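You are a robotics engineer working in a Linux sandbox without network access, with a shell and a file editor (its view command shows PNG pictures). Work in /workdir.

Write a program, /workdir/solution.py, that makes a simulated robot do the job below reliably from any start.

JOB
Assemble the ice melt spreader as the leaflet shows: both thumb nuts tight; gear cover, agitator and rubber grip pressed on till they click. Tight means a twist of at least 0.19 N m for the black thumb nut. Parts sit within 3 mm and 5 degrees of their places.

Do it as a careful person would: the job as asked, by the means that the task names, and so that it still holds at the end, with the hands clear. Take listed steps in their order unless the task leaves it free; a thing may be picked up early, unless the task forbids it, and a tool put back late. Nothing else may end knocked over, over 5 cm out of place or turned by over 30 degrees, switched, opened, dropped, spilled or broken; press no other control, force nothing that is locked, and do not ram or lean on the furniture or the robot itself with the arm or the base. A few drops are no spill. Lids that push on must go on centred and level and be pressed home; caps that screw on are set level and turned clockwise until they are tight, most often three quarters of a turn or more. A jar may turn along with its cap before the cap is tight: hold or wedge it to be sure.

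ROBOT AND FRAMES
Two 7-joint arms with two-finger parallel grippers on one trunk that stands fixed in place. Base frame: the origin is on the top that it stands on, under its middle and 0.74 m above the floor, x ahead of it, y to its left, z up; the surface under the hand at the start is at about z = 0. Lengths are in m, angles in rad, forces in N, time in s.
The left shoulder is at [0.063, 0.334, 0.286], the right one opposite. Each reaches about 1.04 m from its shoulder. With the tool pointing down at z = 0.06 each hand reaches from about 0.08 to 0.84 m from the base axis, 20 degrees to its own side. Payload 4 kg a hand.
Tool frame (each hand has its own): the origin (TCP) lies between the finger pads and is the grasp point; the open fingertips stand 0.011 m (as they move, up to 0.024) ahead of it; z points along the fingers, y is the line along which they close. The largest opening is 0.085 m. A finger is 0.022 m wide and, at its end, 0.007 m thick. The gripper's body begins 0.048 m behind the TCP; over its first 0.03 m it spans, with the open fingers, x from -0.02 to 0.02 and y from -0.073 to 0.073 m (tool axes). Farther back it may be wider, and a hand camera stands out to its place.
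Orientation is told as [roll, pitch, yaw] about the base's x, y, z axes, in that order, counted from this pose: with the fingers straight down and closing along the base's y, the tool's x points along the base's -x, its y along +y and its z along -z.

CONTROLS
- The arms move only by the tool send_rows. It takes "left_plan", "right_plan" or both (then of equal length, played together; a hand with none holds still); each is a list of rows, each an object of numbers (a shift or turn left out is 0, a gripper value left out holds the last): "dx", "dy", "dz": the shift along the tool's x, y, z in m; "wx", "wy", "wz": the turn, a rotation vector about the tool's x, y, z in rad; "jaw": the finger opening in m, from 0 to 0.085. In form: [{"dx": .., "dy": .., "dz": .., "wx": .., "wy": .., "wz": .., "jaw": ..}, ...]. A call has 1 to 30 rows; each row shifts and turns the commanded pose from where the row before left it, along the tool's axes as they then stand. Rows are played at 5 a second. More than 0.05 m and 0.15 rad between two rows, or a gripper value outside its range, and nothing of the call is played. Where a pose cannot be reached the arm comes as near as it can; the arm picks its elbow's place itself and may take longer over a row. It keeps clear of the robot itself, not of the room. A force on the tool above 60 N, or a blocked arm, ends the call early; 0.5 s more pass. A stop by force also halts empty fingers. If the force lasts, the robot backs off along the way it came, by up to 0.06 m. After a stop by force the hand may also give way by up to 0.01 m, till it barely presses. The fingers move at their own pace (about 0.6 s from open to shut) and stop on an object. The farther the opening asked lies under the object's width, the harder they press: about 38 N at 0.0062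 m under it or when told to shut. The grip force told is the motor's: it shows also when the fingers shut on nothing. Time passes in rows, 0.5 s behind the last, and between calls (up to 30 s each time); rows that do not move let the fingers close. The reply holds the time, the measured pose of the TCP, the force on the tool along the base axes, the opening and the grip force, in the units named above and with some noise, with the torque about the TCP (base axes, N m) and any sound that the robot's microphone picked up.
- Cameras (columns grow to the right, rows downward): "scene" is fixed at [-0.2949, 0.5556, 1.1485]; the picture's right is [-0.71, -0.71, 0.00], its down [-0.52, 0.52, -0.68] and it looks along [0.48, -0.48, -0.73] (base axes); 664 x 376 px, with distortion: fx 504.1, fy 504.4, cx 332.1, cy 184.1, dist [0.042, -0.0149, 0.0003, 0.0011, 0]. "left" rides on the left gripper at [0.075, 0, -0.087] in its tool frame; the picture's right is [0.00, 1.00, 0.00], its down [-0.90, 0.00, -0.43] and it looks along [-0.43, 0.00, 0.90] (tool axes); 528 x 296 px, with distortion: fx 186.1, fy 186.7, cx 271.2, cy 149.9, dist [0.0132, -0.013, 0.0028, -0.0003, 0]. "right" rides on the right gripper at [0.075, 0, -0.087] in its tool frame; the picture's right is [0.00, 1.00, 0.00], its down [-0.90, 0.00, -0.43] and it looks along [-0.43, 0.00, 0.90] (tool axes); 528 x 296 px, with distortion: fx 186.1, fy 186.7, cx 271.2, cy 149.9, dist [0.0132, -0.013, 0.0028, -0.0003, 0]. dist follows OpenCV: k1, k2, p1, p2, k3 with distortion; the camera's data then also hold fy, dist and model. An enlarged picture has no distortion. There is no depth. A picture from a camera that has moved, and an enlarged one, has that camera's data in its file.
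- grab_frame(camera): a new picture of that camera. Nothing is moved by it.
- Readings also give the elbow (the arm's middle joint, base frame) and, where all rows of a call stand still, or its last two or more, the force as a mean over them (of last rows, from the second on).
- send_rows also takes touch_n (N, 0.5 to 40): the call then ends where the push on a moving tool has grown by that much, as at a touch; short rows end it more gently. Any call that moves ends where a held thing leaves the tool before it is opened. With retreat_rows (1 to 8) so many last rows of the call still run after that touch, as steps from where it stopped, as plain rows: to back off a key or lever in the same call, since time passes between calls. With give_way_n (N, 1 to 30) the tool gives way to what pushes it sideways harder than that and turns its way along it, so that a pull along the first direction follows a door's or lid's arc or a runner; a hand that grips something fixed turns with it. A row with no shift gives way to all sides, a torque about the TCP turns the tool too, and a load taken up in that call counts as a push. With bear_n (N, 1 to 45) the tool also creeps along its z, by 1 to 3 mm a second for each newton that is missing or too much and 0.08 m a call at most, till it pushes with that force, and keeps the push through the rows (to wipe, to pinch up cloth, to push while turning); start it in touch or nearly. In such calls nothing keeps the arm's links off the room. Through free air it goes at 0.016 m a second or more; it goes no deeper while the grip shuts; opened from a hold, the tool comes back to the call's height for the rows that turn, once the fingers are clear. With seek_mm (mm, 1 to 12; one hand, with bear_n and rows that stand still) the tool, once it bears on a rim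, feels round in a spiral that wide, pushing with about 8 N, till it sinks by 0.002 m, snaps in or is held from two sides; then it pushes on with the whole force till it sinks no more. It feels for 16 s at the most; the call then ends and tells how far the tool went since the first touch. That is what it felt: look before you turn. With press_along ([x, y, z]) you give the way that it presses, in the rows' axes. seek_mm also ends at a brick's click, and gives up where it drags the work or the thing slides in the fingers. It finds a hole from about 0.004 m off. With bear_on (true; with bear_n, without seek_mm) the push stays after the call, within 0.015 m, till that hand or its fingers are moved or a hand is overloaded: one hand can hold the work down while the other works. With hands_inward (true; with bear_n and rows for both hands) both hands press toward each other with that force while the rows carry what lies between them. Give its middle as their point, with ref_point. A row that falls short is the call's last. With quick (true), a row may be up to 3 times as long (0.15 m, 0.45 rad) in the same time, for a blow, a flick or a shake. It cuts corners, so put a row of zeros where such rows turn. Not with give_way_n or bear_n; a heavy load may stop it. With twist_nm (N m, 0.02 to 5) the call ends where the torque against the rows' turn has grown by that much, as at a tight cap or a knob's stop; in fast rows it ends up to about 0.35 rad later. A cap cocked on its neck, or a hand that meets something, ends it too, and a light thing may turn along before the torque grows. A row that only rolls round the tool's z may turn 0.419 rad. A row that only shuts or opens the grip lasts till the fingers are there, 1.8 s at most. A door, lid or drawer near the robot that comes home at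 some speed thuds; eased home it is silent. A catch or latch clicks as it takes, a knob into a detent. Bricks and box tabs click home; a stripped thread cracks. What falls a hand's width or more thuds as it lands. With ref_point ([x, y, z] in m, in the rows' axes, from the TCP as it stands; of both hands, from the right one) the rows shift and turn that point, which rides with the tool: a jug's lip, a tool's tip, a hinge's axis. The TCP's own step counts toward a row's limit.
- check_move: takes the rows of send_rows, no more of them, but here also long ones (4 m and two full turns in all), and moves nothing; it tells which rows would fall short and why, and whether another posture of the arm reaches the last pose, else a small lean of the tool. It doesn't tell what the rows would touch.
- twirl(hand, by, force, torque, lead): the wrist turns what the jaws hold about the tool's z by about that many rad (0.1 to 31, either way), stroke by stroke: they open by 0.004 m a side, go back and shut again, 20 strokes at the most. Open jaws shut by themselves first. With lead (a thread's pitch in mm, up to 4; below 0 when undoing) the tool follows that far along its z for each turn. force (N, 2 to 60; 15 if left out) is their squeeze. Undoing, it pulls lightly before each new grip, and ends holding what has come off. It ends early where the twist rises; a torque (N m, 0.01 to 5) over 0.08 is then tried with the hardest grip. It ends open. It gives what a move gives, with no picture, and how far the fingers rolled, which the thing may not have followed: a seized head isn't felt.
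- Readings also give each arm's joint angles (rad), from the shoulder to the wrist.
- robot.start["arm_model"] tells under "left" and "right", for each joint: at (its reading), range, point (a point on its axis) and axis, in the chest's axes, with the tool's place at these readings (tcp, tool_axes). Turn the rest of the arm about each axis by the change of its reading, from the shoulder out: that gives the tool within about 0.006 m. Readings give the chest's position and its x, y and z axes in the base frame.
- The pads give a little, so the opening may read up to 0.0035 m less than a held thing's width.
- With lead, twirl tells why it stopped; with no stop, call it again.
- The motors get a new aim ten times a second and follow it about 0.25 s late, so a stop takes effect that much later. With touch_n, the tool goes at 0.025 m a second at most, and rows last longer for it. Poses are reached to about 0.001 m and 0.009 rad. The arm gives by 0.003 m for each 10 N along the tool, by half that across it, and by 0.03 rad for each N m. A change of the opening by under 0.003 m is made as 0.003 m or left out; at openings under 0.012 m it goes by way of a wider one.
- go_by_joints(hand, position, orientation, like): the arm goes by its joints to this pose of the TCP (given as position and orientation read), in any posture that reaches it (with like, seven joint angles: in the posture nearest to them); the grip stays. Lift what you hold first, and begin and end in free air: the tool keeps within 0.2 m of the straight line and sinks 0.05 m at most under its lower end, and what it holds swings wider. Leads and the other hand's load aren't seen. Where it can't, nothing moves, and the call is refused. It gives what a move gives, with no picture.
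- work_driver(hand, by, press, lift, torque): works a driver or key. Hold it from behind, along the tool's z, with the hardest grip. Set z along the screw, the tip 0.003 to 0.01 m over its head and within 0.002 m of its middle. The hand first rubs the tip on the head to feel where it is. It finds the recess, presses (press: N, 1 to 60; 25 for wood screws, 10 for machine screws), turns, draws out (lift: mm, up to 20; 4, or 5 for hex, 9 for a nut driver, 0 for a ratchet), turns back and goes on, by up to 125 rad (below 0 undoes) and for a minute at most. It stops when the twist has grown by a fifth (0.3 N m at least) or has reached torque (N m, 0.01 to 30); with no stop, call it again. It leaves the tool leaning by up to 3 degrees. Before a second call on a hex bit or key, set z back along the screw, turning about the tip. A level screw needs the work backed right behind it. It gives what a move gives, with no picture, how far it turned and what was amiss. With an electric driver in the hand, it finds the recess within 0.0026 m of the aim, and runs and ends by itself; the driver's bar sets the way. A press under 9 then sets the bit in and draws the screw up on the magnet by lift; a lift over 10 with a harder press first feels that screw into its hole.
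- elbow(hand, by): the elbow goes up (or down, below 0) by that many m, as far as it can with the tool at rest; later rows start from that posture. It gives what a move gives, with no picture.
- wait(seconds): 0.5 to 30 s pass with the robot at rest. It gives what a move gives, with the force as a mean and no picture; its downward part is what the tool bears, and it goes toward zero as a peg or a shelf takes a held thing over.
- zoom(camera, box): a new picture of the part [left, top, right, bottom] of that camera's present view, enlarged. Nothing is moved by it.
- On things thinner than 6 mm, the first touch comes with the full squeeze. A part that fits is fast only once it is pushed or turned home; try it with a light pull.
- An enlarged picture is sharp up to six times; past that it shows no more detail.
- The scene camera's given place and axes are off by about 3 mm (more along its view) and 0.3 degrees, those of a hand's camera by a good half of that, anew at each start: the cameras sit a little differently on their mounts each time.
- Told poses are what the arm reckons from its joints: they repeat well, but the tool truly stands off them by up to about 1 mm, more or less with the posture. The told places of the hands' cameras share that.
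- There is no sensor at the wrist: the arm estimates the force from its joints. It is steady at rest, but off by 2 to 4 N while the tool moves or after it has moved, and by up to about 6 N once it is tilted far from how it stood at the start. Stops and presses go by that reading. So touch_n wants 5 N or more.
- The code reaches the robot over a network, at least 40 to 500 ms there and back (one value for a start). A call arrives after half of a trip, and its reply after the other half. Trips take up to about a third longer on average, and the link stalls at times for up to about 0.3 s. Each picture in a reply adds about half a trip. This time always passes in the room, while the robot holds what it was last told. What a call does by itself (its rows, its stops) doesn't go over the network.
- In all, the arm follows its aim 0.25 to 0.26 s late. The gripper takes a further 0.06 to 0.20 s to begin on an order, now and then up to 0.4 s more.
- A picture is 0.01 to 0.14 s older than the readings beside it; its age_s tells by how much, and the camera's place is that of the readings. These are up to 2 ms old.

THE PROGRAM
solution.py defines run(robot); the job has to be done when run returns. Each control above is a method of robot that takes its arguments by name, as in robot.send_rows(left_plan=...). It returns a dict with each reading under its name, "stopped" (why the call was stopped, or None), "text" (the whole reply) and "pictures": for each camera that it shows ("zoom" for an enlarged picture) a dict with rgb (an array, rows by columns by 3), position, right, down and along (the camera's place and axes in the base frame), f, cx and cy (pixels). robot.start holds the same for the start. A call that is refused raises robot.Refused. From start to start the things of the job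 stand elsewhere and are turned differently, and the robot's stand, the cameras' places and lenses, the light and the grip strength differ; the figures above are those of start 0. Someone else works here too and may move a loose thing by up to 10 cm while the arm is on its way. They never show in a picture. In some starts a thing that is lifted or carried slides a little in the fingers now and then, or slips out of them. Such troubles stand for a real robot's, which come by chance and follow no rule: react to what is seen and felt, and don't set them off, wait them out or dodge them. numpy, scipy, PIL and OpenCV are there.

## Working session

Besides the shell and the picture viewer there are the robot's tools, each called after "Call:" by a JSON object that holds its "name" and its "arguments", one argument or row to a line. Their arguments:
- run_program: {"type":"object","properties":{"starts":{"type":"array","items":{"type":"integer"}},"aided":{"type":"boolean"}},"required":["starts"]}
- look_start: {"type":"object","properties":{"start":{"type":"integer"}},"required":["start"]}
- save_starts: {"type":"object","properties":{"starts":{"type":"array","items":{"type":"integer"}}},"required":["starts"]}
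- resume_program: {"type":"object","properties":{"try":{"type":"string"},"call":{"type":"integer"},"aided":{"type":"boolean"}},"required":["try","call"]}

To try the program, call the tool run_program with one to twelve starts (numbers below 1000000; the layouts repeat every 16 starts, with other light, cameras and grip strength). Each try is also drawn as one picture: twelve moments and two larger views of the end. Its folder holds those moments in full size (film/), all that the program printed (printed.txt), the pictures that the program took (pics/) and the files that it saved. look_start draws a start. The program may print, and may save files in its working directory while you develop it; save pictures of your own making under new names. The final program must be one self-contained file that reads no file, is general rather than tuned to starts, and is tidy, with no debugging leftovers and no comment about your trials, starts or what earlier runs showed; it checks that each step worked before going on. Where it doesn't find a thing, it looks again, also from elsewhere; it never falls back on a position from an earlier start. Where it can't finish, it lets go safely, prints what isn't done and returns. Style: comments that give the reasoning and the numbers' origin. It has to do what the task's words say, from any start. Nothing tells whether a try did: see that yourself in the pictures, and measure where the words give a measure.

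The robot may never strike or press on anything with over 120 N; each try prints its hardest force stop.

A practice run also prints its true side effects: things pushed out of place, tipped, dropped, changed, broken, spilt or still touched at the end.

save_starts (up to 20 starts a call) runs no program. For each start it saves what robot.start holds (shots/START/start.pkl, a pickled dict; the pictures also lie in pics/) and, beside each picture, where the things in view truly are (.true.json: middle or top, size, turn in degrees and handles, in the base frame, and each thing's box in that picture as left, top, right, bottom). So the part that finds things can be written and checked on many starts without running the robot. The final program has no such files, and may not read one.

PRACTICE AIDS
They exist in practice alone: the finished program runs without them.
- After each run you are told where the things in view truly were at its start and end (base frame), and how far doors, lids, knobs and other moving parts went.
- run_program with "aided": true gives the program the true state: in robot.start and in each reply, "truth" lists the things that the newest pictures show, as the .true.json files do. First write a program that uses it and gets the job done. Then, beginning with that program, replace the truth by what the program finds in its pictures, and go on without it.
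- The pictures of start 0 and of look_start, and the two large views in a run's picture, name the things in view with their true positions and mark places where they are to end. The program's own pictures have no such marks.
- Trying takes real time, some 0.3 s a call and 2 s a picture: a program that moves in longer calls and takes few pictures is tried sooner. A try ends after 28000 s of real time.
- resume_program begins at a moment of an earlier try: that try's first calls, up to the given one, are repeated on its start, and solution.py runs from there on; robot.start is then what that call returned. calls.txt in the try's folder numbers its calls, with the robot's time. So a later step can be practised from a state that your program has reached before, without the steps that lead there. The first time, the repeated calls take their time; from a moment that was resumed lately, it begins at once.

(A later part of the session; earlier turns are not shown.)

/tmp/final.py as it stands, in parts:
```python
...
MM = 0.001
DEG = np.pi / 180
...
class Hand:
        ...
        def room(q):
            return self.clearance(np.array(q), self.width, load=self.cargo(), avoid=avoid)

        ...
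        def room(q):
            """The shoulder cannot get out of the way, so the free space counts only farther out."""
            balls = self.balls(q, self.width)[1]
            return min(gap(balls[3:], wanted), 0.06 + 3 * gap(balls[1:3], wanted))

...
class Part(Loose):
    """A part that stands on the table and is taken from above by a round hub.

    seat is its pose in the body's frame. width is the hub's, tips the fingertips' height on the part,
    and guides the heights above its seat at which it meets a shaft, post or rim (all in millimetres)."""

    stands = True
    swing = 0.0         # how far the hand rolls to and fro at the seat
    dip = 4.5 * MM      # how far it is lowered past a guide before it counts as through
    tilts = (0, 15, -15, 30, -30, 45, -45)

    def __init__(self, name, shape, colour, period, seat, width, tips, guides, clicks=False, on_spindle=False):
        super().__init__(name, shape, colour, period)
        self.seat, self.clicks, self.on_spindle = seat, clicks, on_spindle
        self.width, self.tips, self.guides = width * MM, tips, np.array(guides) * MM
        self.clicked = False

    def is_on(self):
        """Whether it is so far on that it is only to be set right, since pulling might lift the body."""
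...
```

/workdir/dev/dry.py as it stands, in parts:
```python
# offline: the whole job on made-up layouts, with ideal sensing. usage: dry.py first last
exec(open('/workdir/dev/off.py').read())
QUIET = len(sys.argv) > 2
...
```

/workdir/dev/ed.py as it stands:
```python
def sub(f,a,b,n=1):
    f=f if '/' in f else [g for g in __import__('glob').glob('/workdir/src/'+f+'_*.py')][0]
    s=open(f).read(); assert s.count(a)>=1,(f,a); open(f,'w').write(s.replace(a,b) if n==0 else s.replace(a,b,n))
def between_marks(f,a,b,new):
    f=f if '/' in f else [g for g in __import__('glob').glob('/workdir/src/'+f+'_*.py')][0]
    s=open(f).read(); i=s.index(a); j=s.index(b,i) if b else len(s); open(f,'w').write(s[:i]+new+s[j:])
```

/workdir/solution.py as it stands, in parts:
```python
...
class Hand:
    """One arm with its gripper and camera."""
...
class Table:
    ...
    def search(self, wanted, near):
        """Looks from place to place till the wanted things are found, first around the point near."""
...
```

View /tmp/a.png

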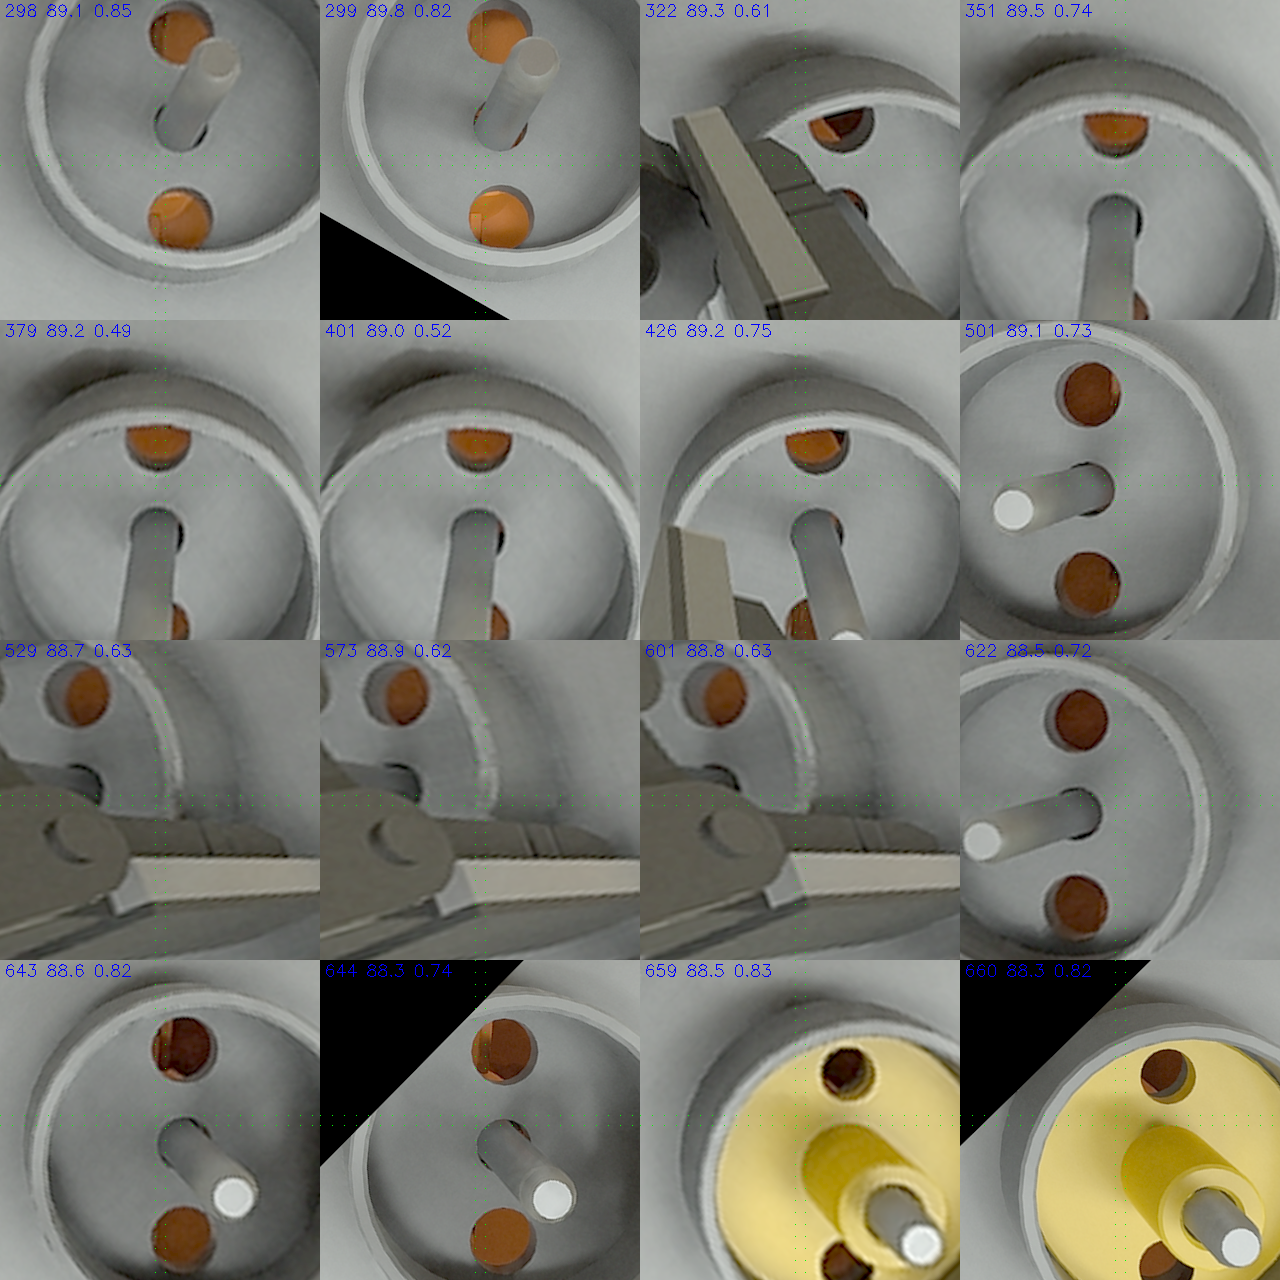

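```bash
cd /workdir && cp bak/solution_v5.py solution.py && cat >> solution.py <<'E'


_call, _last, _n = Hand.call, [None], [0]
import traceback


def _logged(self, control, **arguments):
    reply = _call(self, control, **arguments)
    _n[0] += 1
    truth = reply.get('truth') or []
    truth = truth if isinstance(truth, list) else truth.get('things', [])
    with open('spin.txt', 'a') as f:
        if _n[0] == 5:
            print(repr(truth)[:600], file=f)
        got = {t.get('name'): t for t in truth}
        where = '>'.join(s.name for s in traceback.extract_stack()[-5:-1])
        print(_n[0], control, where, *[f"{k[:9]} {[v for kk, v in got[k].items() if 'turn' in kk]} {got[k].get('middle')}"
                                       for k in ('spreader body', 'spinner disc', 'gear spindle') if k in got], file=f)
    return reply


Hand.call = _logged
E
python3 -c "
import json,glob
f=glob.glob('/workdir/shots/0/**/*.true.json',recursive=True)[0]; print(open(f).read()[:500])"
```

```text
{"time_s": 0.0, "things": [{"name": "spreader body", "centre": [0.309, -0.196, 0.061], "size": [0.196, 0.1, 0.122], "yaw": -92.0, "tilt": 0, "foot_top_z": [0.0, 0.122], "box": [341, 162, 404, 231]}, {"name": "gear spindle", "centre": [0.467, -0.07, 0.064], "size": [0.024, 0.024, 0.117], "yaw": -58.0, "tilt": 0, "foot_top_z": [0.005, 0.122], "box": [297, 177, 305, 205]}, {"name": "gear crank", "centre": [0.263, -0.377, 0.025], "size": [0.092, 0.041, 0.064], "yaw": 137.0, "tilt": 21, "foot_top_z":
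```

Call:
{"name": "run_program", "arguments": {
  "starts": [419],
  "aided": true
}}

```text
start 419: the program ran to its end; ended at 1445 s after 677 calls; force stops 0; side effects: none; picture: runs/104_start419/film.png
truly, at the start (base frame, m): spreader body middle [0.379, 0.228, 0.061], turned 114.0 degrees; gear spindle middle [0.451, 0.389, 0.064], turned -85.0 degrees; gear crank middle [0.385, -0.115, 0.025], turned 107.0 degrees; spinner disc middle [0.228, 0.533, 0.011], turned 73.0 degrees; hopper deck middle [0.403, 0.622, 0.009], turned 61.0 degrees; flow disc middle [0.299, 0.38, 0.01], turned -178.0 degrees; hopper middle [0.623, -0.199, 0.04], turned -109.0 degrees; lump sieve middle [0.221, -0.289, 0.012], turned -26.0 degrees; gear cover middle [0.149, 0.178, 0.018], turned 155.0 degrees; black thumb nut middle [0.152, -0.002, 0.008], turned 133.0 degrees; black thumb nut middle [0.211, 0.319, 0.008], turned 116.0 degrees; agitator middle [0.519, 0.053, 0.009], turned 11.0 degrees; rubber grip middle [0.481, -0.264, 0.015], turned -5.0 degrees; crank rest middle [0.51, -0.047, 0.027], turned -90.0 degrees; spindle holder middle [0.451, 0.389, 0.008], turned -85.0 degrees; spreader leaflet middle [0.671, 0.138, 0.133], turned -90.0 degrees
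truly, at the end (base frame, m): spreader body middle [0.371, 0.232, 0.061], turned 89.0 degrees; gear spindle middle [0.371, 0.258, 0.084], turned -122.0 degrees; gear crank middle [0.373, 0.318, 0.038], turned 89.0 degrees; spinner disc middle [0.372, 0.258, 0.097], turned -5.0 degrees; hopper deck middle [0.372, 0.259, 0.118], turned -91.0 degrees; flow disc middle [0.372, 0.258, 0.123], turned 88.0 degrees; hopper middle [0.372, 0.259, 0.154], turned -56.0 degrees; lump sieve middle [0.372, 0.259, 0.184], turned -121.0 degrees; gear cover middle [0.372, 0.265, 0.068], turned 89.0 degrees; black thumb nut middle [0.411, 0.206, 0.121], turned 143.0 degrees; black thumb nut middle [0.333, 0.311, 0.121], turned 144.0 degrees; agitator middle [0.372, 0.258, 0.142], turned -92.0 degrees; rubber grip middle [0.369, 0.154, 0.073], turned -61.0 degrees; spindle holder middle [0.451, 0.389, 0.008], turned -85.0 degrees; spreader leaflet middle [0.671, 0.138, 0.133], turned -90.0 degrees; crank rest middle [0.51, -0.047, 0.027], turned -90.0 degrees
The spreader is assembled.
```

```bash
cd /workdir && cp bak/solution_v5.py solution.py; f=runs/104_start419/spin.txt; sed -n 5p $f | cut -c1-400; sed -n 300,304p $f; ls runs/104_start419
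```

```text
[{'name': 'spreader body', 'centre': [0.379, 0.228, 0.061], 'size': [0.196, 0.1, 0.122], 'yaw': 114.0, 'tilt': 0, 'foot_top_z': [0.0, 0.122]}, {'name': 'gear spindle', 'centre': [0.451, 0.389, 0.064], 'size': [0.024, 0.024, 0.117], 'yaw': -85.0, 'tilt': 0, 'foot_top_z': [0.005, 0.122]}, {'name': 'gear crank', 'centre': [0.385, -0.115, 0.025], 'size': [0.092, 0.041, 0.064], 'yaw': 107.0, 'tilt': 21
299 send_rows install>put_home>screw_down>jaws spreader  [] None spinner d [] None gear spin [] None
300 send_rows install>put_home>screw_down>move spreader  [] None spinner d [] None gear spin [] None
301 wait measure>look_at_body>look>settle spreader  [] None spinner d [] None gear spin [] None
302 zoom screw_down>measure>look_at_body>look spreader  [] None spinner d [] None gear spin [] None
303 zoom screw_down>measure>look_at_body>look spreader  [] None spinner d [] None gear spin [] None
calls.txt
film
film.png
pics
printed.txt
solution.py
spin.txt
```

```bash
cd /workdir && cat > dev/spinlog.py <<'E'


_call, _n = Hand.call, [0]
import traceback


def _logged(self, control, **arguments):
    reply = _call(self, control, **arguments)
    _n[0] += 1
    with open('spin.txt', 'a') as f:
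        got = {t.get('name'): t for t in reply.get('truth') or []}
        where = '>'.join(s.name for s in traceback.extract_stack()[-5:-1])
        print(_n[0], control, where, '|', *[f"{k.split()[1][:5]} {got[k]['yaw']:.0f} t{got[k].get('tilt')} {got[k]['centre']} |"
                                       for k in ('spreader body', 'spinner disc', 'gear spindle') if k in got], file=f)
    return reply


Hand.call = _logged
E
cat bak/solution_v5.py dev/spinlog.py > solution.py
```

```text
(no output)
```

Call:
{"name": "run_program", "arguments": {
  "starts": [419],
  "aided": true
}}

```text
start 419: the program ran to its end; ended at 1481 s after 704 calls; force stops 0; side effects: none; picture: runs/105_start419/film.png
truly, at the start (base frame, m): spreader body middle [0.379, 0.228, 0.061], turned 114.0 degrees; gear spindle middle [0.451, 0.389, 0.064], turned -85.0 degrees; gear crank middle [0.385, -0.115, 0.025], turned 107.0 degrees; spinner disc middle [0.228, 0.533, 0.011], turned 73.0 degrees; hopper deck middle [0.403, 0.622, 0.009], turned 61.0 degrees; flow disc middle [0.299, 0.38, 0.01], turned -178.0 degrees; hopper middle [0.623, -0.199, 0.04], turned -109.0 degrees; lump sieve middle [0.221, -0.289, 0.012], turned -26.0 degrees; gear cover middle [0.149, 0.178, 0.018], turned 155.0 degrees; black thumb nut middle [0.152, -0.002, 0.008], turned 133.0 degrees; black thumb nut middle [0.211, 0.319, 0.008], turned 116.0 degrees; agitator middle [0.519, 0.053, 0.009], turned 11.0 degrees; rubber grip middle [0.481, -0.264, 0.015], turned -5.0 degrees; crank rest middle [0.51, -0.047, 0.027], turned -90.0 degrees; spindle holder middle [0.451, 0.389, 0.008], turned -85.0 degrees; spreader leaflet middle [0.671, 0.138, 0.133], turned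 -90.0 degrees
truly, at the end (base frame, m): spreader body middle [0.377, 0.229, 0.061], turned 90.0 degrees; gear spindle middle [0.377, 0.255, 0.084], turned -121.0 degrees; gear crank middle [0.377, 0.315, 0.038], turned 90.0 degrees; spinner disc middle [0.377, 0.255, 0.097], turned -4.0 degrees; hopper deck middle [0.377, 0.255, 0.118], turned -91.0 degrees; flow disc middle [0.377, 0.255, 0.123], turned 90.0 degrees; hopper middle [0.376, 0.255, 0.154], turned -59.0 degrees; lump sieve middle [0.376, 0.255, 0.184], turned -120.0 degrees; gear cover middle [0.377, 0.262, 0.068], turned 89.0 degrees; black thumb nut middle [0.417, 0.202, 0.121], turned 153.0 degrees; black thumb nut middle [0.337, 0.307, 0.121], turned 87.0 degrees; agitator middle [0.377, 0.255, 0.142], turned 90.0 degrees; rubber grip middle [0.376, 0.151, 0.073], turned -60.0 degrees; spindle holder middle [0.451, 0.389, 0.008], turned -85.0 degrees; spreader leaflet middle [0.671, 0.138, 0.133], turned -90.0 degrees; crank rest middle [0.51, -0.047, 0.027], turned -90.0 degrees
The spreader is assembled.
```

```bash
cd /workdir && cp bak/solution_v5.py solution.py; python3 - <<'E'
import re
last=None; prev=None
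for l in open('/workdir/runs/105_start419/spin.txt'):
    m=re.search(r'disc (-?\d+) t(\d+)',l); b=re.search(r'body (-?\d+) t(\d+) (\[.*?\])',l)
    if not m: continue
    key=(m.groups(), b and b.groups()[:2])
    if key!=last and int(l.split()[0])>205: print(l.strip()[:230])
    last=key
E
grep -n "tighten" runs/105_start419/spin.txt | awk -F: '{print $1}' | tr '\n' ' '
```

```text
215 send_rows fetch>take>grip>jaws | body 90 t0 [0.379, 0.229, 0.061] | disc 72 t0 [0.228, 0.533, 0.011] | spind -120 t0 [0.379, 0.255, 0.084] |
223 go_by_joints bring>travel>follow>leg | body 90 t0 [0.379, 0.229, 0.061] | disc 35 t0 [0.311, 0.423, 0.161] | spind -120 t0 [0.379, 0.255, 0.084] |
224 go_by_joints bring>travel>follow>leg | body 90 t0 [0.379, 0.229, 0.061] | disc -2 t0 [0.327, 0.285, 0.171] | spind -120 t0 [0.379, 0.255, 0.084] |
225 wait put_in>bring>fit_hold>settle | body 90 t0 [0.379, 0.229, 0.061] | disc -1 t0 [0.327, 0.285, 0.171] | spind -120 t0 [0.379, 0.255, 0.084] |
229 send_rows put_in>bring>reach>move | body 90 t0 [0.379, 0.229, 0.061] | disc -2 t1 [0.378, 0.254, 0.165] | spind -120 t0 [0.379, 0.255, 0.084] |
235 send_rows put_in>pass_guide>lower>move | body 90 t0 [0.379, 0.229, 0.061] | disc -2 t0 [0.379, 0.254, 0.149] | spind -120 t0 [0.379, 0.255, 0.084] |
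237 send_rows install>put_home>lower>move | body 90 t0 [0.379, 0.229, 0.061] | disc -3 t0 [0.379, 0.255, 0.097] | spind -120 t0 [0.379, 0.255, 0.084] |
308 send_rows put_in>pass_guide>lower>move | body 90 t0 [0.38, 0.228, 0.061] | disc -2 t0 [0.38, 0.255, 0.097] | spind -120 t0 [0.379, 0.255, 0.084] |
334 twirl fit>install>put_home>screw_down | body 90 t0 [0.379, 0.228, 0.061] | disc -3 t0 [0.38, 0.254, 0.097] | spind -120 t0 [0.38, 0.254, 0.084] |
388 send_rows put_home>screw_down>tighten>jaws | body 89 t0 [0.381, 0.227, 0.061] | disc -3 t0 [0.381, 0.253, 0.097] | spind -121 t0 [0.381, 0.253, 0.084] |
439 twirl fit>install>put_home>screw_down | body 90 t0 [0.379, 0.228, 0.061] | disc -3 t0 [0.38, 0.254, 0.097] | spind -120 t0 [0.379, 0.254, 0.084] |
471 twirl fit>install>put_home>screw_down | body 89 t0 [0.378, 0.229, 0.061] | disc -4 t0 [0.378, 0.255, 0.097] | spind -121 t0 [0.378, 0.255, 0.084] |
580 send_rows fit>install>put_home>jaws | body 89 t0 [0.377, 0.229, 0.061] | disc -5 t0 [0.377, 0.256, 0.097] | spind -121 t0 [0.377, 0.255, 0.084] |
615 send_rows fit>install>put_home>move | body 89 t0 [0.377, 0.229, 0.061] | disc -4 t0 [0.377, 0.255, 0.097] | spind -121 t0 [0.377, 0.255, 0.084] |
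618 send_rows fit>install>put_home>move | body 90 t0 [0.377, 0.229, 0.061] | disc -4 t0 [0.377, 0.255, 0.097] | spind -121 t0 [0.377, 0.255, 0.084] |
373 374 375 376 377 378 379 380 381 382 383 384 385 386 387 388 389 491 492 493 494 495 496 497 498 499 500 501 502 503 504 505 506 
```

```bash
cd /workdir && grep -n "2\.8" src/*.py | grep -v tube | grep -v ring; grep -n "class Nut" -B3 src/f_table.py | head; grep -n "spinner" src/*.py | grep -v DEV
```

```text
src/i_steps.py:497:        # Five degrees are allowed. From 2.8 on it is worth one try to do better, if the hand has room.
src/i_steps.py:500:        if angle > 4 * DEG or angle > 2.8 * DEG and not was_on and self.plan(part, part.pose)[1]:
285-        return nudge(T, (0, 0, 0, 0, 0, np.pi), T @ shift(*self.middle))
286-
287-
288:class Nut(Part):
src/b_parts.py:61:def spinner_shape():
src/f_table.py:419:        Part('spinner disc', spinner_shape(), 'orange', 90, at(86), 20, 12.5, [56.5], on_spindle=True),
```

```bash
cd /workdir && python3 - <<'E'
import sys
sys.path.insert(0,'/workdir/dev')
from ed import *
sub('i',"""        # Five degrees are allowed. From 2.8 on it is worth one try to do better, if the hand has room.
""","""        # Five degrees are allowed. With less it may yet be worth one try to do better, if the hand has room.
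""")
sub('i',"angle > 2.8 * DEG and not was_on","angle > part.square and not was_on")
sub('f',"""    dip = 4.5 * MM      # how far it is lowered past a guide before it counts as through
""","""    dip = 4.5 * MM      # how far it is lowered past a guide before it counts as through
    square = 2.8 * DEG  # how far it may stand turned without a second try: 5 degrees less a look's error
""")
sub('f',"""class Nut(Part):
""","""class Spinner(Part):
    square = 1.5 * DEG  # it turns freely, and may creep by a few degrees once the deck has covered it


class Nut(Part):
""")
sub('f',"Part('spinner disc'","Spinner('spinner disc'")
E
python3 dev/final.py && diff bak/solution_v5.py solution.py
```

```text
undefined set()
unused set()
attributes never read set()
  in twin unused set() {'T'}
  in usable unused set() {'hold'}
  in misses unused set() {'T'}
  in squeezed unused set() {'width', 'direction'}
  in asides unused set() {'guide'}
  in asides unused set() {'guide'}
2736 lines; 0 over 120
1311a1312
>     square = 2.8 * DEG  # how far it may stand turned without a second try: 5 degrees less a look's error
1481a1483,1486
> class Spinner(Part):
>     square = 1.5 * DEG  # it turns freely, and may creep by a few degrees once the deck has covered it
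> 
> 
1613c1618
<         Part('spinner disc', spinner_shape(), 'orange', 90, at(86), 20, 12.5, [56.5], on_spindle=True),
---
>         Spinner('spinner disc', spinner_shape(), 'orange', 90, at(86), 20, 12.5, [56.5], on_spindle=True),
2654c2659
<         # Five degrees are allowed. From 2.8 on it is worth one try to do better, if the hand has room.
---
>         # Five degrees are allowed. With less it may yet be worth one try to do better, if the hand has room.
2657c2662
<         if angle > 4 * DEG or angle > 2.8 * DEG and not was_on and self.plan(part, part.pose)[1]:
---
>         if angle > 4 * DEG or angle > part.square and not was_on and self.plan(part, part.pose)[1]:
```

```bash
cd /workdir && grep -n "type(" solution.py | grep -v astype; rm -rf bak/src_v6; cp -r src bak/src_v6; cp solution.py bak/solution_v6.py; md5sum solution.py
```

```text
b498277910efe609fb6f580841c69d7c  solution.py
```

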